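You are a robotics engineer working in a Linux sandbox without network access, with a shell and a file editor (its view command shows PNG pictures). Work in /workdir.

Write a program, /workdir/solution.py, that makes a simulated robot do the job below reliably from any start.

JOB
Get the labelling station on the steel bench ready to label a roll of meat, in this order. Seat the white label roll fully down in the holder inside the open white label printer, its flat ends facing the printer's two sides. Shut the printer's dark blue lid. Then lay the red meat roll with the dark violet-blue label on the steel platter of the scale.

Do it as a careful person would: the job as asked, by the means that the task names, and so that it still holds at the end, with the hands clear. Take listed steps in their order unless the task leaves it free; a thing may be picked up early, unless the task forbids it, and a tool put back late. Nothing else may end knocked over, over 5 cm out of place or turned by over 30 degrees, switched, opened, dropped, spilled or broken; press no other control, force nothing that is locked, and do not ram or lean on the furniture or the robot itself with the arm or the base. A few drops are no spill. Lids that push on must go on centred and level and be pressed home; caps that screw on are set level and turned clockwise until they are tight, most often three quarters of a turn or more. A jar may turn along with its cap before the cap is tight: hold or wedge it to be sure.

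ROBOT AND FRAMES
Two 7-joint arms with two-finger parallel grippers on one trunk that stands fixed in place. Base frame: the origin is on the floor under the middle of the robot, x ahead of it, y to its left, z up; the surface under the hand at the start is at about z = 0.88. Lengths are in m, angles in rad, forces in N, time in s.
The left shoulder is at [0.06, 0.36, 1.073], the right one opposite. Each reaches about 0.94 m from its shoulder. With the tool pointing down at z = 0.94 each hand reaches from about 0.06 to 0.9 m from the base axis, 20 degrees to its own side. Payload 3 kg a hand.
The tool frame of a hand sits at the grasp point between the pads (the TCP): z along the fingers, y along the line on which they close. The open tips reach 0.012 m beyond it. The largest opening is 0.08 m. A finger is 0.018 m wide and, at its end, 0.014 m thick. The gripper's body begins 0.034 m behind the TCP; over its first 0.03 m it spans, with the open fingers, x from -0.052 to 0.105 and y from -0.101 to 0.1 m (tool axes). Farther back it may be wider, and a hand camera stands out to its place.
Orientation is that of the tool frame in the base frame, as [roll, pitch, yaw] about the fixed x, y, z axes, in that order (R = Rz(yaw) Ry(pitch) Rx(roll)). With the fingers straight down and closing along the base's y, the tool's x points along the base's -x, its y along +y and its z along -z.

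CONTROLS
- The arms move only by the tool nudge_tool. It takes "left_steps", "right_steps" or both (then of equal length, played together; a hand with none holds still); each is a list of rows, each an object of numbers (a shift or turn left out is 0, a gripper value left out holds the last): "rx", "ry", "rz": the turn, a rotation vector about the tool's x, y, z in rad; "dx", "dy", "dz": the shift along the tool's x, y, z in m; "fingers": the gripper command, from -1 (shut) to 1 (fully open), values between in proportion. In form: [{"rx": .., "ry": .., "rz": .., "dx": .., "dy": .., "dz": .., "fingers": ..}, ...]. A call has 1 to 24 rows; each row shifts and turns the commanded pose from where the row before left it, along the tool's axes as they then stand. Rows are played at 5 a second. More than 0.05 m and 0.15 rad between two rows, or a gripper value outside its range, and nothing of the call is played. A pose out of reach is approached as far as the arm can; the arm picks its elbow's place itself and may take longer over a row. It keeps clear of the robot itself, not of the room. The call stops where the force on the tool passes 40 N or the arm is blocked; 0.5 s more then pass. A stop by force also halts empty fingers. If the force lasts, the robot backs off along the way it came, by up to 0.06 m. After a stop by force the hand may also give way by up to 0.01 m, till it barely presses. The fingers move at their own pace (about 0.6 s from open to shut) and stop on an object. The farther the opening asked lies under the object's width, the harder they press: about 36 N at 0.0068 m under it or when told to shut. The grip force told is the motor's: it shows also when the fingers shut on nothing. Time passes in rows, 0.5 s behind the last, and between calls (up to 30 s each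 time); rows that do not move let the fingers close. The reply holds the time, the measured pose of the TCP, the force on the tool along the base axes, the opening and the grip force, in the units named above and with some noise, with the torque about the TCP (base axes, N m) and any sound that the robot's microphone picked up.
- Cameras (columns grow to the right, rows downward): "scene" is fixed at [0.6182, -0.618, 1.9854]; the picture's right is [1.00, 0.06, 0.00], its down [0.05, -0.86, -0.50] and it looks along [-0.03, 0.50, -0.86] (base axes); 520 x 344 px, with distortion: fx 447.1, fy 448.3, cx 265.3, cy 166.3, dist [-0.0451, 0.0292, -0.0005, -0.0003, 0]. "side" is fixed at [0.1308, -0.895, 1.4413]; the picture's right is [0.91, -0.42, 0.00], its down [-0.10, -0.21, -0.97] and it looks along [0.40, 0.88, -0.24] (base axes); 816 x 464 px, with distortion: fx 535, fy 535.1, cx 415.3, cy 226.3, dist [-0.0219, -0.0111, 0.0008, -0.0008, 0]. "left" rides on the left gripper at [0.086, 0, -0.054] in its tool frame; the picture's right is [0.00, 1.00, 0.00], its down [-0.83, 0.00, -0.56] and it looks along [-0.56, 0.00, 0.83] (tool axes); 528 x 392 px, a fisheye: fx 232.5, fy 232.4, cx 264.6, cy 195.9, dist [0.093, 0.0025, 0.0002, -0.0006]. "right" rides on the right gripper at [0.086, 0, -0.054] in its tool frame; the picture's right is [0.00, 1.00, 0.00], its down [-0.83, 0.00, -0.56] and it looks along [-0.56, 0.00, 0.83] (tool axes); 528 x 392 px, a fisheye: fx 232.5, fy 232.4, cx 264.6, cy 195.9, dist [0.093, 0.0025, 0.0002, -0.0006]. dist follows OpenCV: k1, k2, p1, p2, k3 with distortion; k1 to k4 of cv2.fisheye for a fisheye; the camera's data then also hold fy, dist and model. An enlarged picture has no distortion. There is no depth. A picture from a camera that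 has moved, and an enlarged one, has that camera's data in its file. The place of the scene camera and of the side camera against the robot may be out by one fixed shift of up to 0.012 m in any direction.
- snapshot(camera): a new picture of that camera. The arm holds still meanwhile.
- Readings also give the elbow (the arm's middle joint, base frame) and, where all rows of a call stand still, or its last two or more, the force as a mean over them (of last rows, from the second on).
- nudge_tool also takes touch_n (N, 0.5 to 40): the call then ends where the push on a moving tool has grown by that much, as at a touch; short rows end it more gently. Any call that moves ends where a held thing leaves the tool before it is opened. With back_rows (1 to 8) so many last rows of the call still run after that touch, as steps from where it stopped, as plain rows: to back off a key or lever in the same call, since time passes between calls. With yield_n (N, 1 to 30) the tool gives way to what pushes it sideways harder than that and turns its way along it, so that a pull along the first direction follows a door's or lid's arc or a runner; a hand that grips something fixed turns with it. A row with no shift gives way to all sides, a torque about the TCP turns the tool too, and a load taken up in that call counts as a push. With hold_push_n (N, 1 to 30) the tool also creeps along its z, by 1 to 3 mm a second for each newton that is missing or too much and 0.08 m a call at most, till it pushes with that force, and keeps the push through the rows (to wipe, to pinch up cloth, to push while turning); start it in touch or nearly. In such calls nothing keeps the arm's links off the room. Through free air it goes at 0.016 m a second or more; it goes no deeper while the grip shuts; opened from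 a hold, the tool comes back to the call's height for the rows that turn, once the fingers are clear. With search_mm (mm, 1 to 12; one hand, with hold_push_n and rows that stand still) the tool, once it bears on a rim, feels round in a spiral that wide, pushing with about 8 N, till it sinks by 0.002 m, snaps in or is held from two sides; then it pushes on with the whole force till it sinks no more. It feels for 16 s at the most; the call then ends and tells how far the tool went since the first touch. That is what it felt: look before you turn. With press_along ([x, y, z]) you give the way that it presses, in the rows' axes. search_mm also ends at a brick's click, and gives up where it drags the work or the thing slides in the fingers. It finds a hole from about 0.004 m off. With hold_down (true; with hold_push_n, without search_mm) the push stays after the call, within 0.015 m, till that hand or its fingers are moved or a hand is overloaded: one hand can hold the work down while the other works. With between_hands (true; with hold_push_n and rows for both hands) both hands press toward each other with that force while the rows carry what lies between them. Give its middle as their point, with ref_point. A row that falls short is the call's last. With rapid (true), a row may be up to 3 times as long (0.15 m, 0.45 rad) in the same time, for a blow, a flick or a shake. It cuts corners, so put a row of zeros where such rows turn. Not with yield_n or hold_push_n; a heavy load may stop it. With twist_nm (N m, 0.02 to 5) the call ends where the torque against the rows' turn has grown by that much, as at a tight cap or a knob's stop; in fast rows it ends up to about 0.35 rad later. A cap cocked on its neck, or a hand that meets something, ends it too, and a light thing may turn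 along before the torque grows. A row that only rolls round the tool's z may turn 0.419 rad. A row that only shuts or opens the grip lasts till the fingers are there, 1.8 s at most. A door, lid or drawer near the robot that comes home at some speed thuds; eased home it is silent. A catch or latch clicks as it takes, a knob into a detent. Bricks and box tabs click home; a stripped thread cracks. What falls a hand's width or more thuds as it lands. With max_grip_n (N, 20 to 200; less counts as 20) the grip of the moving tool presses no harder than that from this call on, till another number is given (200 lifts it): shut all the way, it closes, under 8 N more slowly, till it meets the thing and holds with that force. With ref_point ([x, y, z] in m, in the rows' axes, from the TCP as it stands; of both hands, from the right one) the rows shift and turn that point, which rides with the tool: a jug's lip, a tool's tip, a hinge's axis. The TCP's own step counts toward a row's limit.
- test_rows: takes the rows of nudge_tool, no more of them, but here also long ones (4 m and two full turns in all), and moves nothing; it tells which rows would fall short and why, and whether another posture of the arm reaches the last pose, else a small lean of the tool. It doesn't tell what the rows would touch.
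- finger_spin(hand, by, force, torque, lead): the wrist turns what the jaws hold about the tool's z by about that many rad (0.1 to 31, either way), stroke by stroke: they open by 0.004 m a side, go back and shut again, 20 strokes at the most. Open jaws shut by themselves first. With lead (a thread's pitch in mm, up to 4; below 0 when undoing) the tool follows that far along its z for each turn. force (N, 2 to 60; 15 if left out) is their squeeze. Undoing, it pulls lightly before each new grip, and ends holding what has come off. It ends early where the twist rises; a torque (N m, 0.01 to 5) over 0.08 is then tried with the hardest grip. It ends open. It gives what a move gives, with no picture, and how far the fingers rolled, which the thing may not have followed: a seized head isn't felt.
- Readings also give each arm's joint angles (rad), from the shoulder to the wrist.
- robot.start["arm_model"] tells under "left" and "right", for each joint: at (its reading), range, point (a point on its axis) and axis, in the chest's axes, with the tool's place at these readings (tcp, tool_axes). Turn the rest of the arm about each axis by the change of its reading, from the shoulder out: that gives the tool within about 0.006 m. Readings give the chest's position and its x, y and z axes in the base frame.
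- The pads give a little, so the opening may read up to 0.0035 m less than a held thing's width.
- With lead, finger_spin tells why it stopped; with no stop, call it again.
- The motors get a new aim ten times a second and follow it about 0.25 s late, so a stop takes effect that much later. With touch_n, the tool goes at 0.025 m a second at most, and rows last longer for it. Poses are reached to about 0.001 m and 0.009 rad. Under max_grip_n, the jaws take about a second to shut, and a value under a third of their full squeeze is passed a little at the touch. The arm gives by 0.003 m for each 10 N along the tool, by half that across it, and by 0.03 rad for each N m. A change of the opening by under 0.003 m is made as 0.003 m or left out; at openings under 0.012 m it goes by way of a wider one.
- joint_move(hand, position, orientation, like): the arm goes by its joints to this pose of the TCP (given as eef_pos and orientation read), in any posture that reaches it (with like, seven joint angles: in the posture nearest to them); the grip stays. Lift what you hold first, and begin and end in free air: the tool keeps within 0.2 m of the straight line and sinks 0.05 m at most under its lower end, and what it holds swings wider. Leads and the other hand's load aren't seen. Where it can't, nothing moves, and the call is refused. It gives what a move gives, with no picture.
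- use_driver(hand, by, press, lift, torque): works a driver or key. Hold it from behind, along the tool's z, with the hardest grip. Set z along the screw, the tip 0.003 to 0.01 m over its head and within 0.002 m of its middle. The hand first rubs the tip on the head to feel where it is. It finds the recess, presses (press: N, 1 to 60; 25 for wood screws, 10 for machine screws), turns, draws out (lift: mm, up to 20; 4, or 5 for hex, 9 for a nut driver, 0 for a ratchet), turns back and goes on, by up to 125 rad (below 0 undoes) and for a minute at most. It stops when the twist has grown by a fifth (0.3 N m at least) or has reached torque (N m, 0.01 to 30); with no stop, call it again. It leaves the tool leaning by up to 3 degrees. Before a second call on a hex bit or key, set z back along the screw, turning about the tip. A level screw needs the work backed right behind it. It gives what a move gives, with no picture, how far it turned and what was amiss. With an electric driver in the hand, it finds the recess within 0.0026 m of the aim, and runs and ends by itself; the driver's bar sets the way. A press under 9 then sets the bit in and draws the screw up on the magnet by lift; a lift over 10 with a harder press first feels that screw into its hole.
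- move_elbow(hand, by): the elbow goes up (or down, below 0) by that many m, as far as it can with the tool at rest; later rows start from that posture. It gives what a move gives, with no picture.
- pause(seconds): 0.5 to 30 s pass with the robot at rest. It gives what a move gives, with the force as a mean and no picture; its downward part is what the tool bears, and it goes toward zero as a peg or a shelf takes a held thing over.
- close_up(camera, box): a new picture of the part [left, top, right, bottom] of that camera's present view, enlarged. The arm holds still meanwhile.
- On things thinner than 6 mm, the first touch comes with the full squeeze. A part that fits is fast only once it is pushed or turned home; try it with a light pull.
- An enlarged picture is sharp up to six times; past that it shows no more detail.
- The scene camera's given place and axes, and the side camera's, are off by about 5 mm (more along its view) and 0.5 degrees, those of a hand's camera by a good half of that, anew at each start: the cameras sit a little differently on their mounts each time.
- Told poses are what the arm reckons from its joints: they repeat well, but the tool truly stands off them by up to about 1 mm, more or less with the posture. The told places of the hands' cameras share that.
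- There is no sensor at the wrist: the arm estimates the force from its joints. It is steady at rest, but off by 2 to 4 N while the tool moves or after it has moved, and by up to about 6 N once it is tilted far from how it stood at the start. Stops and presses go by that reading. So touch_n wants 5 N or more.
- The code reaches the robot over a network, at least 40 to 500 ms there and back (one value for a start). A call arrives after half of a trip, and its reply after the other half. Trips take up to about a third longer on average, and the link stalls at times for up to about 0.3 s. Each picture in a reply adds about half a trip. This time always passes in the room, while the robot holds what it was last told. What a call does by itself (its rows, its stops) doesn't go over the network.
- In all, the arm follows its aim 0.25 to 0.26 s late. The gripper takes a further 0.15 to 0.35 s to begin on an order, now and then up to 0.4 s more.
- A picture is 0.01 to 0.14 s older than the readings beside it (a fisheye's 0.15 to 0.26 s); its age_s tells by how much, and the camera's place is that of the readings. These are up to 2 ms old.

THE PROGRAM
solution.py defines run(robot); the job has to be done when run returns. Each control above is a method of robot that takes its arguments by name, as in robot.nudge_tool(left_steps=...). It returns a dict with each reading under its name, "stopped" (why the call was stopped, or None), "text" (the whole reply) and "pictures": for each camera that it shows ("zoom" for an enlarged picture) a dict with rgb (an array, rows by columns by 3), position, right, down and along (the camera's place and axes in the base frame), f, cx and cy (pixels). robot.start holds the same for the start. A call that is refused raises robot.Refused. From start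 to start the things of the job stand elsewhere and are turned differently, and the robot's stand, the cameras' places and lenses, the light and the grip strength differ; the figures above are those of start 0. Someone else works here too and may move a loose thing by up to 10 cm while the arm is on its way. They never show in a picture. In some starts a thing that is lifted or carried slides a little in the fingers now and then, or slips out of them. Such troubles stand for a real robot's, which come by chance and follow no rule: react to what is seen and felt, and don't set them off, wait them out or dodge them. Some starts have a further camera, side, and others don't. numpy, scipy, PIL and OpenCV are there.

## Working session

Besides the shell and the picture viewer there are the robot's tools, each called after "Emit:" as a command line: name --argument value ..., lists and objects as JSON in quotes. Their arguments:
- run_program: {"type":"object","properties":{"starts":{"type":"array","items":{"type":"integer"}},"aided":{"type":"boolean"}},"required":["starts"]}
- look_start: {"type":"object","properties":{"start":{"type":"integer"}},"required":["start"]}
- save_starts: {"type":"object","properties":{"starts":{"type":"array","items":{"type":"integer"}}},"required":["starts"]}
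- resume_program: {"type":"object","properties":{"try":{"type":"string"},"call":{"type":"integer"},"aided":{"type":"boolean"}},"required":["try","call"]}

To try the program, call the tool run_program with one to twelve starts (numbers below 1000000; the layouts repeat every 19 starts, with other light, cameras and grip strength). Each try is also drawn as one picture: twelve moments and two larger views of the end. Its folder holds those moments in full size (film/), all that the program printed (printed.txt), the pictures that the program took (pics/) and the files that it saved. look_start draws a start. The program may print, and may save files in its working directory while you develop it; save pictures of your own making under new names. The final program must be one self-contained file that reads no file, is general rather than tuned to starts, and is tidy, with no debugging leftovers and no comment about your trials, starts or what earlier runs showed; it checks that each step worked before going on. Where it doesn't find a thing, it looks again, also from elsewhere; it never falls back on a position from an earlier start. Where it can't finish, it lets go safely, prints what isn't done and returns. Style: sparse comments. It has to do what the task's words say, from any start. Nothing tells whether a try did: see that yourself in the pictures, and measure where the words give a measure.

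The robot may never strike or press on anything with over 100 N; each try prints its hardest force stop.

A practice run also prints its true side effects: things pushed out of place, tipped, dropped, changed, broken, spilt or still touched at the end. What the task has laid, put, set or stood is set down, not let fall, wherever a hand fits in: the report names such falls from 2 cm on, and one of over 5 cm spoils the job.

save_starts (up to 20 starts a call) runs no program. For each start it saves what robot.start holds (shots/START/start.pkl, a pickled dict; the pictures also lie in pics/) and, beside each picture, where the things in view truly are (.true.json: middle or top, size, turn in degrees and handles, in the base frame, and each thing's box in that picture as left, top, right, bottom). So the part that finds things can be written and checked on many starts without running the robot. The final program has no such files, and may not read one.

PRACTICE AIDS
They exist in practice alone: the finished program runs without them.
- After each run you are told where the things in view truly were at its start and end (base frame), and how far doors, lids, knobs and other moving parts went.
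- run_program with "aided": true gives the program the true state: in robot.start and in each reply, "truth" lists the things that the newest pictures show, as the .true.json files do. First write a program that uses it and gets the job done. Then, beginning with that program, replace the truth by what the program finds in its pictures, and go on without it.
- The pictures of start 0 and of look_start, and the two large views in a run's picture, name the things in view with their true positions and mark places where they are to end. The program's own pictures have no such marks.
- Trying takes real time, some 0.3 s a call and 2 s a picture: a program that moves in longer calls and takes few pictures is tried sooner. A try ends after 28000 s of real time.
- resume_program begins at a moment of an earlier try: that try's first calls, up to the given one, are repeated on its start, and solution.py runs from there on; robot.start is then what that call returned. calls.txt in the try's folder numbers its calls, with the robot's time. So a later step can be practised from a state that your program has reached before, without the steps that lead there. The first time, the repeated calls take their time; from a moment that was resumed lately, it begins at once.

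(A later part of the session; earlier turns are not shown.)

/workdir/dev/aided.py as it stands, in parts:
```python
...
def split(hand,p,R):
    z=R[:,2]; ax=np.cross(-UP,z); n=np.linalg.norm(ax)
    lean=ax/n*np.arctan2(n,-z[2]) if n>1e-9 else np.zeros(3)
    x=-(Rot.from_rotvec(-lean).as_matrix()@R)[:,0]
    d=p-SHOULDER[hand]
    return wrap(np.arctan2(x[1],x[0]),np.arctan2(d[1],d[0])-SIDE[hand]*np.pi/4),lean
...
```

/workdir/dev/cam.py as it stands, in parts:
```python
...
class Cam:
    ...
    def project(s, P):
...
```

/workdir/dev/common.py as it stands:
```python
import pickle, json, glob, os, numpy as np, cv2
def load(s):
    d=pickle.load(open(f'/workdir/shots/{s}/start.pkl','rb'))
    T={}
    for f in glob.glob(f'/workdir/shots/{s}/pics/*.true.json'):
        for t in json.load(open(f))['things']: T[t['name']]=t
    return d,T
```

Emit:
run_program --starts '[4,5,6,7,8,9,10,11]' --aided true

```text
start 4: the program ran to its end; ended at 88 s after 55 calls; force stops 0; side effects: none; picture: runs/007_start4/film.png
truly, at the start (base frame, m): label roll middle [0.424, 0.0, 0.923], turned 155.0 degrees; label bay top [0.567, -0.228, 0.911], turned -110.0 degrees; printer lid middle [0.695, -0.275, 1.131], turned to 105.0 degrees (shut 0.0, open 105.0); one-pound ground sirloin roll middle [0.388, 0.382, 0.911], turned -36.0 degrees; scale platter top [0.816, 0.121, 0.98], turned -90.0 degrees
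truly, at the end (base frame, m): label roll middle [0.567, -0.227, 0.955], turned 70.0 degrees; printer lid middle [0.544, -0.22, 1.007], turned to 0.1 degrees (shut 0.0, open 105.0); one-pound ground sirloin roll middle [0.776, 0.162, 1.011], turned -90.0 degrees; scale platter top [0.816, 0.121, 0.98], turned -90.0 degrees; steak key middle [0.567, 0.146, 0.931], slid to -0.0 (shut 0.0, open 0.002); tare key middle [0.567, 0.091, 0.931], slid to -0.0 (shut 0.0, open 0.002); chuck key middle [0.567, 0.201, 0.931], slid to -0.0 (shut 0.0, open 0.002); sale key middle [0.567, 0.036, 0.931], slid to -0.0 (shut 0.0, open 0.002); beef key middle [0.567, 0.256, 0.931], slid to -0.0 (shut 0.0, open 0.002); print key middle [0.567, -0.019, 0.931], slid to -0.0 (shut 0.0, open 0.002); label scale middle [0.75, 0.119, 0.93], turned -90.0 degrees; scanner key middle [0.6, 0.377, 0.911], slid to -0.0 (shut 0.0, open 0.002); date scanner middle [0.62, 0.38, 0.896], turned -82.0 degrees; bottle cap middle [0.65, -0.67, 1.054], turned -90.0 degrees; label printer middle [0.563, -0.231, 0.94], turned -110.0 degrees; lid spring pin middle [0.461, -0.238, 0.994], slid to 0.0003 (shut -0.001, open 0.007)
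truly, parts that move: printer lid turns from 0 (shut) to 105 (open) degrees: 105 at the start, -0 to 105 on the way, 0.1 at the end; beef key slides from 0 (shut) to 2 (open) mm: -0 at the start, -0 to -0 on the way, -0 at the end; chuck key slides from 0 (shut) to 2 (open) mm: -0 at the start, -0 to -0 on the way, -0 at the end; steak key slides from 0 (shut) to 2 (open) mm: -0 at the start, -0 to -0 on the way, -0 at the end; lid release turns from 0 (shut) to 14 (open) degrees: -0 at the start, -0 to 5.2 on the way, -0 at the end; lid spring pin slides from -1 (shut) to 7 (open) mm: 7 at the start, 0 to 7 on the way, 0.3 at the end; print key slides from 0 (shut) to 2 (open) mm: -0 at the start, -0 to -0 on the way, -0 at the end; sale key slides from 0 (shut) to 2 (open) mm: -0 at the start, -0 to -0 on the way, -0 at the end
  in hand label [ 0.   -0.    0.03] 70.0 0 0.0626 22.9
heard click
lid z 1.0255
  in hand one-p [ 0.001 -0.     0.005] -90.0 0 0.0628 23.7
placed z [0.7762, 0.1613, 1.0161]

start 5: the program ran to its end; ended at 107 s after 56 calls; force stops 0; side effects: top navy roll on the floor; top navy roll was dropped, not set down; picture: runs/007_start5/film.png
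truly, at the start (base frame, m): label roll middle [0.434, 0.072, 0.923], turned 115.0 degrees; label bay top [0.567, -0.178, 0.911], turned -110.0 degrees; printer lid middle [0.695, -0.225, 1.131], turned to 105.0 degrees (shut 0.0, open 105.0); one-pound ground sirloin roll middle [0.332, 0.281, 0.911], turned 144.0 degrees; scale platter top [0.816, 0.171, 0.98], turned -90.0 degrees; lid spring pin middle [0.461, -0.188, 1.001], slid to 0.007 (shut -0.001, open 0.007); lid release middle [0.429, -0.209, 0.997], turned to -0.0 degrees (shut 0.0, open 14.0); label printer middle [0.563, -0.181, 0.94], turned -110.0 degrees
truly, at the end (base frame, m): label roll middle [0.567, -0.178, 0.956], turned 70.0 degrees; printer lid middle [0.544, -0.17, 1.007], turned to 0.1 degrees (shut 0.0, open 105.0); one-pound ground sirloin roll middle [0.364, 0.154, 0.031], turned 157.0 degrees; scale platter top [0.816, 0.171, 0.98], turned -90.0 degrees; tare key middle [0.567, 0.141, 0.931], slid to -0.0 (shut 0.0, open 0.002); steak key middle [0.567, 0.196, 0.931], slid to -0.0 (shut 0.0, open 0.002); sale key middle [0.567, 0.086, 0.931], slid to -0.0 (shut 0.0, open 0.002); chuck key middle [0.567, 0.251, 0.931], slid to -0.0 (shut 0.0, open 0.002); label scale middle [0.75, 0.169, 0.93], turned -90.0 degrees; print key middle [0.567, 0.031, 0.931], slid to -0.0 (shut 0.0, open 0.002); beef key middle [0.567, 0.306, 0.931], slid to -0.0 (shut 0.0, open 0.002); scanner key middle [0.6, 0.427, 0.911], slid to -0.0 (shut 0.0, open 0.002); date scanner middle [0.62, 0.43, 0.896], turned -82.0 degrees; label printer middle [0.563, -0.181, 0.94], turned -110.0 degrees; lid spring pin middle [0.461, -0.188, 0.994], slid to 0.0003 (shut -0.001, open 0.007); thermometer key middle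 [0.598, 0.532, 0.913], slid to -0.0 (shut 0.0, open 0.002)
truly, parts that move: printer lid turns from 0 (shut) to 105 (open) degrees: 105 at the start, -0 to 105 on the way, 0.1 at the end; lid spring pin slides from -1 (shut) to 7 (open) mm: 7 at the start, 0 to 7 on the way, 0.3 at the end; lid release turns from 0 (shut) to 14 (open) degrees: -0 at the start, -0 to 5.2 on the way, -0 at the end; beef key slides from 0 (shut) to 2 (open) mm: -0 at the start, -0 to -0 on the way, -0 at the end; chuck key slides from 0 (shut) to 2 (open) mm: -0 at the start, -0 to -0 on the way, -0 at the end; steak key slides from 0 (shut) to 2 (open) mm: -0 at the start, -0 to -0 on the way, -0 at the end; tare key slides from 0 (shut) to 2 (open) mm: -0 at the start, -0 to -0 on the way, -0 at the end; print key slides from 0 (shut) to 2 (open) mm: -0 at the start, -0 to -0 on the way, -0 at the end
  in hand label [ 0.001 -0.     0.03 ] 70.0 0 0.0624 25.6
heard click
lid z 1.0257
right hand out of reach, approached as far as the arm can row 15 (row 15: the arm is stretched; short by 0.024 m and 0.122 rad)
  in hand one-p [-0.002 -0.001  0.006] -119.0 0 0.0627 26.3
right hand out of reach, approached as far as the arm can row 2 (row 2: the arm is stretched; short by 0.005 m and 0.017 rad)
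placed z [0.6489, 0.1601, 1.0483]
heard click, click
heard thud
right hand out of reach, approached as far as the arm can row 1 (row 1: the arm is stretched; short by 0.017 m and 0.087 rad)
right hand out of reach, approached as far as the arm can row 2 (row 2: the arm is stretched; short by 0.016 m and 0.122 rad)

start 6: the program ran to its end; ended at 109 s after 55 calls; force stops 0; side effects: none; picture: runs/007_start6/film.png
truly, at the start (base frame, m): label roll middle [0.359, -0.037, 0.923], turned 59.0 degrees; label bay top [0.517, -0.228, 0.911], turned -110.0 degrees; printer lid middle [0.645, -0.275, 1.131], turned to 105.0 degrees (shut 0.0, open 105.0); one-pound ground sirloin roll middle [0.357, 0.22, 0.911], turned 24.0 degrees; scale platter top [0.767, 0.107, 0.98], turned -95.0 degrees; lid spring pin middle [0.411, -0.238, 1.001], slid to 0.007 (shut -0.001, open 0.007); lid release middle [0.379, -0.259, 0.997], turned to -0.0 degrees (shut 0.0, open 14.0); tare key middle [0.516, 0.096, 0.931], slid to -0.0 (shut 0.0, open 0.002); steak key middle [0.521, 0.151, 0.931], slid to -0.0 (shut 0.0, open 0.002); sale key middle [0.512, 0.042, 0.931], slid to -0.0 (shut 0.0, open 0.002)
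truly, at the end (base frame, m): label roll middle [0.518, -0.228, 0.955], turned 70.0 degrees; printer lid middle [0.494, -0.22, 1.007], turned to 0.1 degrees (shut 0.0, open 105.0); one-pound ground sirloin roll middle [0.748, 0.142, 1.011], turned -90.0 degrees; scale platter top [0.767, 0.107, 0.98], turned -95.0 degrees; tare key middle [0.516, 0.096, 0.931], slid to -0.0 (shut 0.0, open 0.002); steak key middle [0.521, 0.151, 0.931], slid to -0.0 (shut 0.0, open 0.002); sale key middle [0.512, 0.042, 0.931], slid to -0.0 (shut 0.0, open 0.002); chuck key middle [0.525, 0.206, 0.931], slid to -0.0 (shut 0.0, open 0.002); print key middle [0.508, -0.013, 0.931], slid to -0.0 (shut 0.0, open 0.002); beef key middle [0.529, 0.261, 0.931], slid to -0.0 (shut 0.0, open 0.002); label scale middle [0.702, 0.11, 0.93], turned -95.0 degrees; bottle cap middle [0.6, -0.67, 1.054], turned -90.0 degrees; scanner key middle [0.55, 0.377, 0.911], slid to -0.0 (shut 0.0, open 0.002); date scanner middle [0.57, 0.38, 0.896], turned -82.0 degrees; label printer middle [0.513, -0.231, 0.94], turned -110.0 degrees; sanitizer bottle middle [0.6, -0.67, 0.964], turned -90.0 degrees
truly, parts that move: printer lid turns from 0 (shut) to 105 (open) degrees: 105 at the start, -0 to 105 on the way, 0.1 at the end; lid spring pin slides from -1 (shut) to 7 (open) mm: 7 at the start, 0 to 7 on the way, 0.3 at the end; lid release turns from 0 (shut) to 14 (open) degrees: -0 at the start, -0 to 5.2 on the way, -0 at the end; tare key slides from 0 (shut) to 2 (open) mm: -0 at the start, -0 to -0 on the way, -0 at the end; steak key slides from 0 (shut) to 2 (open) mm: -0 at the start, -0 to -0 on the way, -0 at the end; sale key slides from 0 (shut) to 2 (open) mm: -0 at the start, -0 to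 -0 on the way, -0 at the end; beef key slides from 0 (shut) to 2 (open) mm: -0 at the start, -0 to -0 on the way, -0 at the end; chuck key slides from 0 (shut) to 2 (open) mm: -0 at the start, -0 to -0 on the way, -0 at the end
  in hand label [0.    0.    0.029] 70.0 1 0.0623 28.1
heard click
lid z 1.0258
  in hand one-p [-0.005 -0.     0.007] -90.0 1 0.0626 28.4
placed z [0.7476, 0.1472, 1.0171]

start 7: the program ran to its end; ended at 91 s after 55 calls; force stops 0; side effects: none; picture: runs/007_start7/film.png
truly, at the start (base frame, m): label roll middle [0.42, 0.047, 0.923], turned 135.0 degrees; label bay top [0.517, -0.178, 0.911], turned -110.0 degrees; printer lid middle [0.645, -0.225, 1.131], turned to 105.0 degrees (shut 0.0, open 105.0); one-pound ground sirloin roll middle [0.35, 0.234, 0.911], turned 21.0 degrees; scale platter top [0.766, 0.171, 0.98], turned -90.0 degrees; lid spring pin middle [0.411, -0.188, 1.001], slid to 0.007 (shut -0.001, open 0.007); lid release middle [0.379, -0.209, 0.997], turned to -0.0 degrees (shut 0.0, open 14.0)
truly, at the end (base frame, m): label roll middle [0.517, -0.178, 0.956], turned 70.0 degrees; printer lid middle [0.494, -0.17, 1.007], turned to 0.1 degrees (shut 0.0, open 105.0); one-pound ground sirloin roll middle [0.746, 0.213, 1.011], turned -90.0 degrees; scale platter top [0.766, 0.171, 0.98], turned -90.0 degrees; steak key middle [0.517, 0.196, 0.931], slid to -0.0 (shut 0.0, open 0.002); tare key middle [0.517, 0.141, 0.931], slid to -0.0 (shut 0.0, open 0.002); chuck key middle [0.517, 0.251, 0.931], slid to -0.0 (shut 0.0, open 0.002); sale key middle [0.517, 0.086, 0.931], slid to -0.0 (shut 0.0, open 0.002); beef key middle [0.517, 0.306, 0.931], slid to -0.0 (shut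 0.0, open 0.002); print key middle [0.517, 0.031, 0.931], slid to -0.0 (shut 0.0, open 0.002); label scale middle [0.7, 0.169, 0.93], turned -90.0 degrees; bottle cap middle [0.6, -0.62, 1.054], turned -90.0 degrees; scanner key middle [0.55, 0.427, 0.911], slid to -0.0 (shut 0.0, open 0.002); date scanner middle [0.57, 0.43, 0.896], turned -82.0 degrees; sanitizer bottle middle [0.6, -0.62, 0.964], turned -90.0 degrees; label printer middle [0.513, -0.181, 0.94], turned -110.0 degrees
truly, parts that move: printer lid turns from 0 (shut) to 105 (open) degrees: 105 at the start, -0 to 105 on the way, 0.1 at the end; lid spring pin slides from -1 (shut) to 7 (open) mm: 7 at the start, 0 to 7 on the way, 0.3 at the end; lid release turns from 0 (shut) to 14 (open) degrees: -0 at the start, -0 to 5.2 on the way, -0 at the end; beef key slides from 0 (shut) to 2 (open) mm: -0 at the start, -0 to -0 on the way, -0 at the end; chuck key slides from 0 (shut) to 2 (open) mm: -0 at the start, -0 to -0 on the way, -0 at the end; steak key slides from 0 (shut) to 2 (open) mm: -0 at the start, -0 to -0 on the way, -0 at the end; tare key slides from 0 (shut) to 2 (open) mm: -0 at the start, -0 to -0 on the way, -0 at the end; sale key slides from 0 (shut) to 2 (open) mm: -0 at the start, -0 to -0 on the way, -0 at the end
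  in hand label [0.001 0.    0.029] 70.0 0 0.0625 23.0
heard click
lid z 1.0256
  in hand one-p [ 0.001 -0.     0.004] -89.0 0 0.0626 23.0
placed z [0.746, 0.2113, 1.0155]

start 8: the program ran to its end; ended at 94 s after 57 calls; force stops 0; side effects: top navy roll on the floor; picture: runs/007_start8/film.png
truly, at the start (base frame, m): label roll middle [0.399, 0.253, 0.923], turned 94.0 degrees; label bay top [0.567, -0.178, 0.911], turned -110.0 degrees; printer lid middle [0.695, -0.225, 1.131], turned to 105.0 degrees (shut 0.0, open 105.0); one-pound ground sirloin roll middle [0.335, 0.399, 0.911], turned -107.0 degrees; scale platter top [0.816, 0.171, 0.98], turned -90.0 degrees; lid release middle [0.429, -0.209, 0.997], turned to -0.0 degrees (shut 0.0, open 14.0)
truly, at the end (base frame, m): label roll middle [0.567, -0.178, 0.955], turned 69.0 degrees; printer lid middle [0.544, -0.17, 1.007], turned to 0.1 degrees (shut 0.0, open 105.0); one-pound ground sirloin roll middle [0.256, 0.168, 0.911], turned -85.0 degrees; scale platter top [0.816, 0.171, 0.98], turned -90.0 degrees; steak key middle [0.567, 0.196, 0.931], slid to -0.0 (shut 0.0, open 0.002); tare key middle [0.567, 0.141, 0.931], slid to -0.0 (shut 0.0, open 0.002); chuck key middle [0.567, 0.251, 0.931], slid to -0.0 (shut 0.0, open 0.002); sale key middle [0.567, 0.086, 0.931], slid to -0.0 (shut 0.0, open 0.002); beef key middle [0.567, 0.306, 0.931], slid to -0.0 (shut 0.0, open 0.002); label scale middle [0.75, 0.169, 0.93], turned -90.0 degrees; print key middle [0.567, 0.031, 0.931], slid to -0.0 (shut 0.0, open 0.002); scanner key middle [0.6, 0.427, 0.911], slid to -0.0 (shut 0.0, open 0.002); date scanner middle [0.62, 0.43, 0.896], turned -82.0 degrees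; thermometer key middle [0.598, 0.532, 0.913], slid to -0.0 (shut 0.0, open 0.002); infrared thermometer middle [0.615, 0.53, 0.897], turned -96.0 degrees; label printer middle [0.563, -0.181, 0.94], turned -110.0 degrees
truly, parts that move: printer lid turns from 0 (shut) to 105 (open) degrees: 105 at the start, -0 to 105 on the way, 0.1 at the end; lid release turns from 0 (shut) to 14 (open) degrees: -0 at the start, -0 to 5.2 on the way, -0 at the end; beef key slides from 0 (shut) to 2 (open) mm: -0 at the start, -0 to -0 on the way, -0 at the end; chuck key slides from 0 (shut) to 2 (open) mm: -0 at the start, -0 to -0 on the way, -0 at the end; steak key slides from 0 (shut) to 2 (open) mm: -0 at the start, -0 to -0 on the way, -0 at the end; tare key slides from 0 (shut) to 2 (open) mm: -0 at the start, -0 to -0 on the way, -0 at the end; lid spring pin slides from -1 (shut) to 7 (open) mm: 7 at the start, 0 to 7 on the way, 0.3 at the end; print key slides from 0 (shut) to 2 (open) mm: -0 at the start, -0 to -0 on the way, -0 at the end
  in hand label [0.    0.    0.029] 70.0 0 0.0623 35.1
heard click
lid z 1.0257
right hand out of reach, approached as far as the arm can row 23 (row 23: the arm is stretched; short by 0.043 m and 0.052 rad)
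right hand out of reach, approached as far as the arm can row 3 (row 3: the arm is stretched; short by 0.009 m and 0.0 rad)
right hand out of reach, approached as far as the arm can row 1 (row 1: the arm is stretched; short by 0.012 m and 0.0 rad)
right hand out of reach, approached as far as the arm can row 14 (row 14: the arm is stretched; short by 0.011 m and 0.0 rad)
  in hand one-p [-0.001  0.     0.005] -96.0 0 0.0627 27.2
right hand out of reach, approached as far as the arm can row 4 (row 4: the arm is stretched; short by 0.006 m and 0.0 rad)
right hand out of reach, approached as far as the arm can row 5 (row 5: the arm is stretched; short by 0.006 m and 0.0 rad)
placed z [0.63, 0.1925, 1.0072]
right hand out of reach, approached as far as the arm can row 1 (row 1: the arm is stretched; short by 0.014 m and 0.0 rad)
heard click, click, click
right hand out of reach, approached as far as the arm can row 3 (row 3: the arm is stretched; short by 0.008 m and 0.07 rad)

start 9: the program ran to its end; ended at 95 s after 57 calls; force stops 0; side effects: top navy roll is still touched; top navy roll was dropped, not set down; picture: runs/007_start9/film.png
truly, at the start (base frame, m): label roll middle [0.316, 0.002, 0.923], turned -34.0 degrees; label bay top [0.517, -0.228, 0.911], turned -110.0 degrees; printer lid middle [0.645, -0.275, 1.131], turned to 105.0 degrees (shut 0.0, open 105.0); one-pound ground sirloin roll middle [0.27, 0.283, 0.911], turned 123.0 degrees; scale platter top [0.869, 0.136, 0.98], turned -83.0 degrees; lid spring pin middle [0.411, -0.238, 1.001], slid to 0.007 (shut -0.001, open 0.007); lid release middle [0.379, -0.259, 0.997], turned to -0.0 degrees (shut 0.0, open 14.0)
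truly, at the end (base frame, m): label roll middle [0.518, -0.227, 0.956], turned -110.0 degrees; printer lid middle [0.494, -0.22, 1.007], turned to 0.1 degrees (shut 0.0, open 105.0); one-pound ground sirloin roll middle [0.039, 0.113, 0.77], turned -91.0 degrees; scale platter top [0.869, 0.136, 0.98], turned -83.0 degrees; steak key middle [0.619, 0.132, 0.931], slid to -0.0 (shut 0.0, open 0.002); tare key middle [0.625, 0.077, 0.931], slid to -0.0 (shut 0.0, open 0.002); chuck key middle [0.612, 0.186, 0.931], slid to -0.0 (shut 0.0, open 0.002); sale key middle [0.632, 0.023, 0.931], slid to -0.0 (shut 0.0, open 0.002); beef key middle [0.606, 0.241, 0.931], slid to -0.0 (shut 0.0, open 0.002); label scale middle [0.804, 0.127, 0.93], turned -83.0 degrees; print key middle [0.638, -0.032, 0.931], slid to -0.0 (shut 0.0, open 0.002); label scale cord middle [0.947, 0.122, 0.979]; scanner key middle [0.55, 0.377, 0.911], slid to -0.0 (shut 0.0, open 0.002); date scanner middle [0.57, 0.38, 0.896], turned -82.0 degrees; label scale plug middle [1.038, -0.06, 1.05], turned -90.0 degrees; label printer middle [0.513, -0.231, 0.94], turned -110.0 degrees
truly, parts that move: printer lid turns from 0 (shut) to 105 (open) degrees: 105 at the start, -0 to 105 on the way, 0.1 at the end; lid spring pin slides from -1 (shut) to 7 (open) mm: 7 at the start, 0 to 7 on the way, 0.3 at the end; lid release turns from 0 (shut) to 14 (open) degrees: -0 at the start, -0 to 5.2 on the way, -0 at the end; scanner key slides from 0 (shut) to 2 (open) mm: -0 at the start, -0 to -0 on the way, -0 at the end; beef key slides from 0 (shut) to 2 (open) mm: -0 at the start, -0 to -0 on the way, -0 at the end; thermometer key slides from 0 (shut) to 2 (open) mm: -0 at the start, -0 to -0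 on the way, -0 at the end; print key slides from 0 (shut) to 2 (open) mm: -0 at the start, -0 to -0 on the way, -0 at the end; sale key slides from 0 (shut) to 2 (open) mm: -0 at the start, -0 to -0 on the way, -0 at the end
  in hand label [ 0.001 -0.     0.029] -110.0 0 0.0624 23.9
heard click
lid z 1.0255
right hand out of reach, approached as far as the arm can row 18 (row 18: the arm is stretched; short by 0.013 m and 0.052 rad)
  in hand one-p [0.    0.    0.004] -125.0 0 0.0626 23.9
right hand out of reach, approached as far as the arm can row 3 (row 3: joint 3 at its end (1 is at the shoulder); short by 0.006 m and 0.017 rad)
placed z [0.6857, 0.12, 1.0382]
heard click, click
right hand out of reach, approached as far as the arm can row 1 (row 1: joint 3 at its end (1 is at the shoulder); short by 0.018 m and 0.07 rad)
heard thud
right hand out of reach, approached as far as the arm can row 1 (row 1: joint 3 at its end (1 is at the shoulder); short by 0.01 m and 0.07 rad)

start 10: the program ran to its end; ended at 94 s after 55 calls; force stops 0; side effects: none; picture: runs/007_start10/film.png
truly, at the start (base frame, m): label roll middle [0.518, 0.031, 0.923], turned -3.0 degrees; label bay top [0.617, -0.178, 0.911], turned -110.0 degrees; printer lid middle [0.745, -0.225, 1.131], turned to 105.0 degrees (shut 0.0, open 105.0); one-pound ground sirloin roll middle [0.492, 0.252, 0.911], turned -70.0 degrees; scale platter top [0.866, 0.171, 0.98], turned -90.0 degrees; lid release middle [0.479, -0.209, 0.997], turned to -0.0 degrees (shut 0.0, open 14.0)
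truly, at the end (base frame, m): label roll middle [0.617, -0.178, 0.956], turned -110.0 degrees; printer lid middle [0.594, -0.17, 1.007], turned to 0.1 degrees (shut 0.0, open 105.0); one-pound ground sirloin roll middle [0.786, 0.211, 1.011], turned -90.0 degrees; scale platter top [0.866, 0.171, 0.98], turned -90.0 degrees; steak key middle [0.617, 0.196, 0.931], slid to -0.0 (shut 0.0, open 0.002); tare key middle [0.617, 0.141, 0.931], slid to -0.0 (shut 0.0, open 0.002); chuck key middle [0.617, 0.251, 0.931], slid to -0.0 (shut 0.0, open 0.002); sale key middle [0.617, 0.086, 0.931], slid to -0.0 (shut 0.0, open 0.002); beef key middle [0.617, 0.306, 0.931], slid to -0.0 (shut 0.0, open 0.002); print key middle [0.617, 0.031, 0.931], slid to -0.0 (shut 0.0, open 0.002); label scale middle [0.8, 0.169, 0.93], turned -90.0 degrees; scanner key middle [0.65, 0.427, 0.911], slid to -0.0 (shut 0.0, open 0.002); date scanner middle [0.67, 0.43, 0.896], turned -82.0 degrees; bottle cap middle [0.7, -0.62, 1.054], turned -90.0 degrees; label printer middle [0.613, -0.181, 0.94], turned -110.0 degrees; thermometer key middle [0.648, 0.532, 0.913], slid to -0.0 (shut 0.0, open 0.002)
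truly, parts that move: printer lid turns from 0 (shut) to 105 (open) degrees: 105 at the start, -0 to 105 on the way, 0.1 at the end; lid release turns from 0 (shut) to 14 (open) degrees: -0 at the start, -0 to 5.2 on the way, -0 at the end; beef key slides from 0 (shut) to 2 (open) mm: -0 at the start, -0 to -0 on the way, -0 at the end; chuck key slides from 0 (shut) to 2 (open) mm: -0 at the start, -0 to -0 on the way, -0 at the end; print key slides from 0 (shut) to 2 (open) mm: -0 at the start, -0 to -0 on the way, -0 at the end; sale key slides from 0 (shut) to 2 (open) mm: -0 at the start, -0 to -0 on the way, -0 at the end; tare key slides from 0 (shut) to 2 (open) mm: -0 at the start, -0 to -0 on the way, -0 at the end; steak key slides from 0 (shut) to 2 (open) mm: -0 at the start, -0 to -0 on the way, -0 at the end
  in hand label [-0.    0.    0.03] -110.0 0 0.0624 33.9
heard click
lid z 1.0258
  in hand one-p [ 0.    -0.     0.004] -90.0 0 0.0627 29.3
placed z [0.7863, 0.2107, 1.0144]

start 11: the program crashed; ended at 6 s after 5 calls; force stops 0; side effects: none; picture: runs/007_start11/film.png
truly, at the start (base frame, m): label roll middle [0.379, 0.001, 0.923], turned 132.0 degrees; printer lid middle [0.695, -0.275, 1.131], turned to 105.0 degrees (shut 0.0, open 105.0); one-pound ground sirloin roll middle [0.426, 0.249, 0.911], turned -129.0 degrees; scale platter top [0.816, 0.121, 0.98], turned -90.0 degrees
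truly, at the end (base frame, m): label roll middle [0.379, 0.001, 0.923], turned 132.0 degrees; printer lid middle [0.695, -0.275, 1.131], turned to 105.0 degrees (shut 0.0, open 105.0); one-pound ground sirloin roll middle [0.426, 0.249, 0.911], turned -129.0 degrees; scale platter top [0.816, 0.121, 0.98], turned -90.0 degrees; lid release middle [0.429, -0.259, 0.997], turned to -0.0 degrees (shut 0.0, open 14.0); lid spring pin middle [0.461, -0.238, 1.001], slid to 0.007 (shut -0.001, open 0.007); log card middle [0.38, 0.55, 0.88], turned -90.0 degrees; label printer middle [0.563, -0.231, 0.94], turned -110.0 degrees; print key middle [0.567, -0.019, 0.931], slid to -0.0 (shut 0.0, open 0.002)
truly, parts that move: printer lid turns from 0 (shut) to 105 (open) degrees: 105 at the start, 105 to 105 on the way, 105 at the end; beef key slides from 0 (shut) to 2 (open) mm: -0 at the start, -0 to -0 on the way, -0 at the end; chuck key slides from 0 (shut) to 2 (open) mm: -0 at the start, -0 to -0 on the way, -0 at the end; steak key slides from 0 (shut) to 2 (open) mm: -0 at the start, -0 to -0 on the way, -0 at the end; lid release turns from 0 (shut) to 14 (open) degrees: -0 at the start, -0 to -0 on the way, -0 at the end; print key slides from 0 (shut) to 2 (open) mm: -0 at the start, -0 to -0 on the way, -0 at the end; lid spring pin slides from -1 (shut) to 7 (open) mm: 7 at the start, 7 to 7 on the way, 7 at the end
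Traceback (most recent call last):
  File "solution.py", line 142, in run
    try: j.run()
         ~~~~~^^
  File "solution.py", line 71, in run
    bay=np.array(s.T['label bay']['top'])*[1,1,0]
                 ~~~^^^^^^^^^^^^^
KeyError: 'label bay'
```

```bash
cd /workdir; cat >> dev/common.py <<'EOF'
def logs(pat):
    for f in sorted(glob.glob(f'/workdir/runs/{pat}/log.pkl')):
        yield f.split('/')[-2], pickle.load(open(f,'rb'))
EOF
python3 -c "
import sys; sys.path.insert(0,'dev')
from common import *; from cam import *
rows=[]
for name,log in logs('00[67]*'):
    t=[t for t in log[0][1]['truth'] if t['name']=='label roll'][0]; c=np.array(t['centre'])
    row=[]
    for tag,r in log:
        if tag in('start','survey','p_90','p_high','r_high','r_low'):
            for k,p in r['pictures'].items():
                if tag=='start' and k in('left',): continue
                cam=Cam(p); u,v=cam.project(c); h=0.085*cam.f[0]/np.linalg.norm(c-cam.pos)
                M=np.array([[h/70,0,u-h],[0,h/70,v-h]])
                row.append(cv2.warpAffine(cam.rgb[:,:,::-1],M,(140,140),flags=cv2.WARP_INVERSE_MAP|cv2.INTER_CUBIC))
    row=(row+[row[0]*0]*9)[:9]; rows.append(np.hstack(row))
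cv2.imwrite('dev/m.png',np.vstack(rows[:10]))
"
```

```text
(no output)
```

View /workdir/dev/m.png

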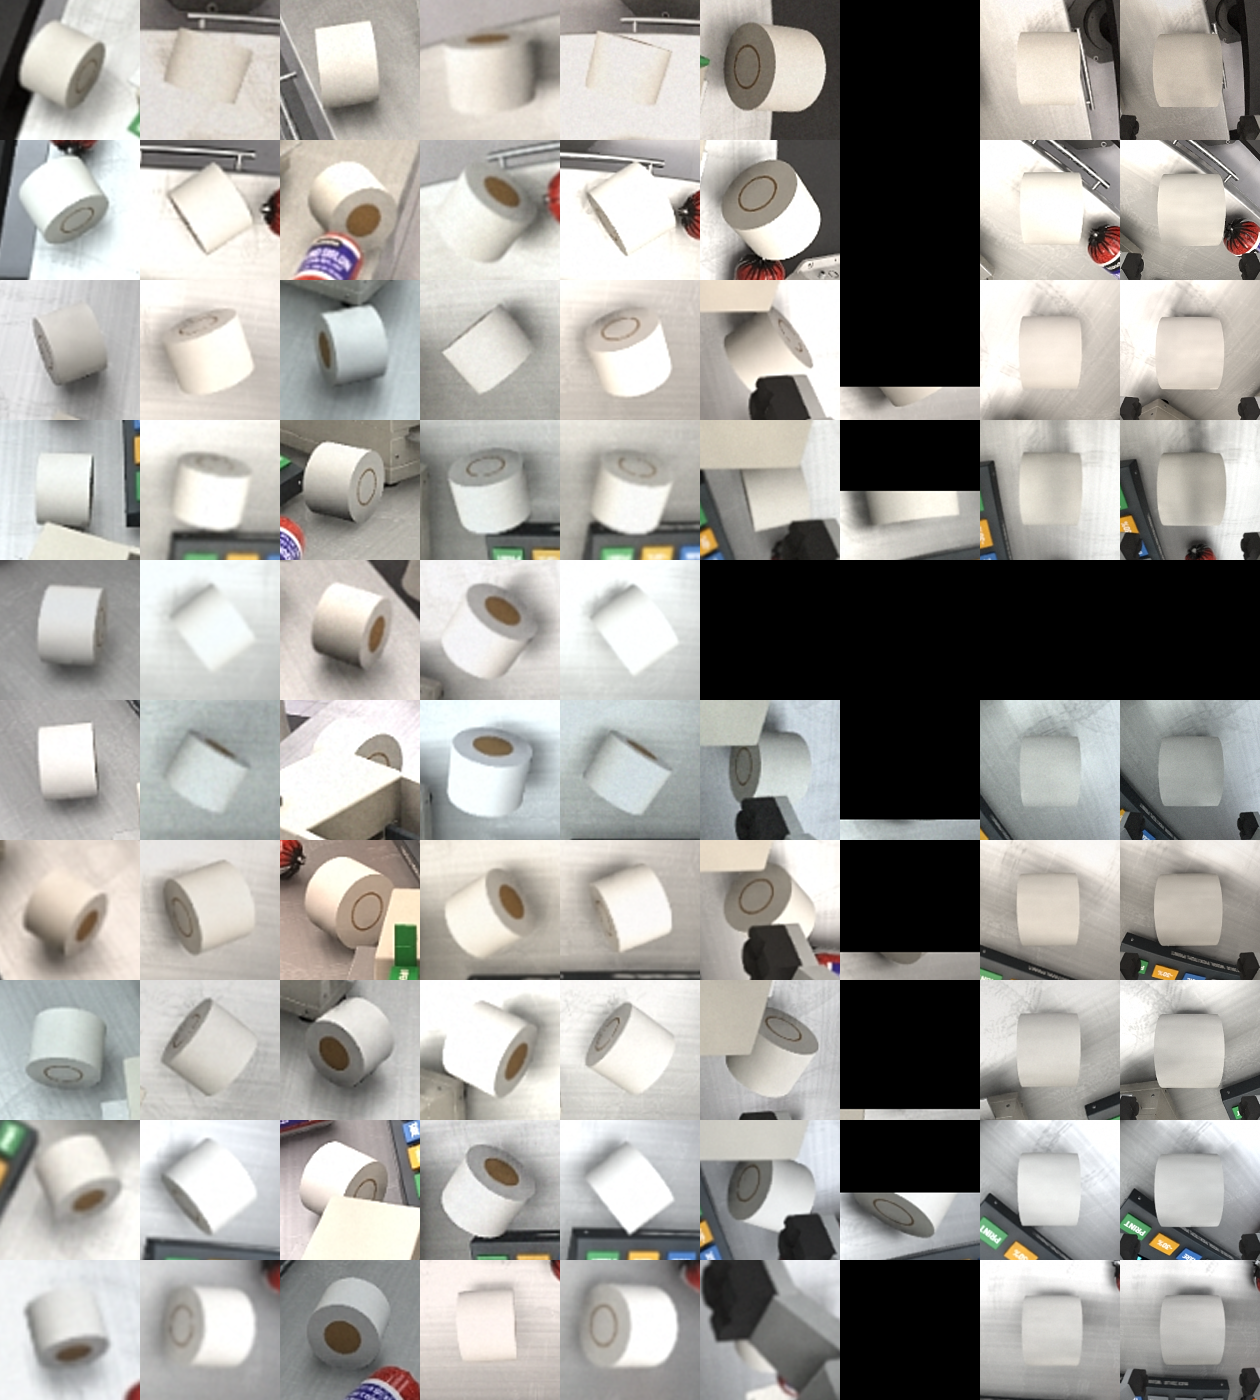

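```bash
cd /workdir; python3 -c "
import sys; sys.path.insert(0,'dev')
from common import *; from cam import *
from collections import defaultdict
S=defaultdict(list)
for s in range(19):
    d,T=load(s)
    for k in ('left','right'):
        c=Cam(d['pictures'][k]); im=c.rgb.astype(np.float32)
        px=im[40:260:3,100:430:3].reshape(-1,3); ok=(px.max(1)<245)&(px.min(1)>70)
        g=np.median(px[ok]/px[ok].mean(1,keepdims=True),0); L=np.median(px.mean(1)); im=im/g
        S['L'].append([L,*g*100])
        def add(n,P):
            uv=c.project(np.array(P)); 
            if 60<uv[0]<470 and 5<uv[1]<255: S[n].append([*im[int(round(uv[1])),int(round(uv[0]))],L])
        m=T['one-pound ground sirloin roll']; a=np.radians(m['yaw']); ax=np.array([np.cos(a),np.sin(a),0]); C=np.array(m['centre'])
        to=c.pos-C; to-=ax*(to@ax); to/=np.linalg.norm(to)
        for t in (-0.055,0.055): add('red',C+t*ax+0.025*to)
        for t in np.arange(-0.025,0.03,0.005): add('label',C+t*ax+0.031*to)
        if k=='right': add('lid',T['printer lid']['centre'])
        piv=np.array(T['printer lid']['pivot']); b=np.array([.94,-.342,0]); l=np.array([.342,.94,0]); o=piv-0.103*b-[0,0,0.007]
        add('top',o-0.09*b); 
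        if k=='right': add('well',o+0.03*b); add('green',o-0.118*b-0.085*l-[0,0,0.004])
        p=T['scale platter']
        if abs(p['yaw']+90)<1 and k=='left':
            o=np.array(p['top']); add('print',o+[-0.257,-0.14,-0.05]); add('sale',o+[-0.257,-0.085,-0.05]); add('tare',o+[-0.257,-0.03,-0.05]); add('panel',o+[-0.225,0,-0.042]); add('platter',o+[-0.1,0,0])
            for v in np.arange(-0.14,0.02,0.005): add('disp',o+[-0.195,v,-0.03])
for n,v in S.items():
    v=np.array(v); print(n,len(v))
    if n=='L': print(np.percentile(v,[0,50,100],axis=0).round()); continue
    s=v[:,:3].sum(1)+40; F=np.stack([(v[:,0]-v[:,1])/s,(v[:,1]-v[:,2])/s,v[:,:3].mean(1)/v[:,3]],1)
    print('  rg,gb,L',np.percentile(F,[3,25,50,75,97],axis=0).T.round(2).tolist())
"
```

```text
L 38
[[146.  92. 100.  92.]
 [170. 101. 101.  98.]
 [194. 107. 102. 106.]]
red 65
  rg,gb,L [[0.07, 0.17, 0.21, 0.3, 0.38], [-0.0, 0.0, 0.01, 0.01, 0.02], [0.5, 0.61, 0.78, 0.9, 1.23]]
label 350
  rg,gb,L [[0.0, 0.01, 0.01, 0.02, 0.04], [-0.27, -0.15, -0.11, -0.08, -0.01], [0.47, 0.78, 0.95, 1.15, 1.47]]
top 38
  rg,gb,L [[-0.0, 0.0, 0.0, 0.01, 0.01], [0.0, 0.01, 0.01, 0.01, 0.02], [1.28, 1.35, 1.38, 1.4, 1.45]]
print 14
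  rg,gb,L [[-0.17, -0.14, -0.11, -0.09, -0.04], [0.03, 0.07, 0.08, 0.1, 0.13], [0.73, 0.82, 0.91, 0.99, 1.36]]
sale 14
  rg,gb,L [[0.01, 0.05, 0.06, 0.07, 0.1], [0.07, 0.09, 0.12, 0.13, 0.17], [1.05, 1.08, 1.12, 1.21, 1.33]]
tare 14
  rg,gb,L [[-0.08, -0.07, -0.06, -0.04, -0.02], [-0.13, -0.11, -0.09, -0.07, -0.05], [0.84, 0.92, 0.98, 1.12, 1.26]]
panel 14
  rg,gb,L [[-0.02, -0.01, -0.01, -0.01, -0.0], [-0.02, -0.01, -0.01, -0.01, -0.0], [0.58, 0.64, 0.66, 0.67, 0.7]]
platter 14
  rg,gb,L [[-0.0, -0.0, 0.0, 0.0, 0.01], [-0.0, 0.0, 0.0, 0.0, 0.01], [0.97, 1.0, 1.02, 1.06, 1.2]]
disp 448
  rg,gb,L [[-0.35, -0.26, -0.21, -0.18, -0.11], [-0.1, -0.05, -0.03, -0.02, -0.01], [0.04, 0.31, 0.64, 0.87, 1.12]]
lid 12
  rg,gb,L [[-0.05, -0.04, -0.04, -0.04, -0.03], [-0.04, -0.04, -0.03, -0.03, -0.02], [0.3, 0.31, 0.32, 0.32, 0.33]]
well 19
  rg,gb,L [[0.0, 0.01, 0.01, 0.01, 0.01], [0.01, 0.02, 0.02, 0.02, 0.02], [0.71, 0.76, 0.78, 0.83, 0.85]]
green 19
  rg,gb,L [[-0.13, -0.09, -0.08, -0.05, -0.04], [0.03, 0.04, 0.06, 0.07, 0.11], [0.74, 0.93, 1.02, 1.12, 1.25]]
```

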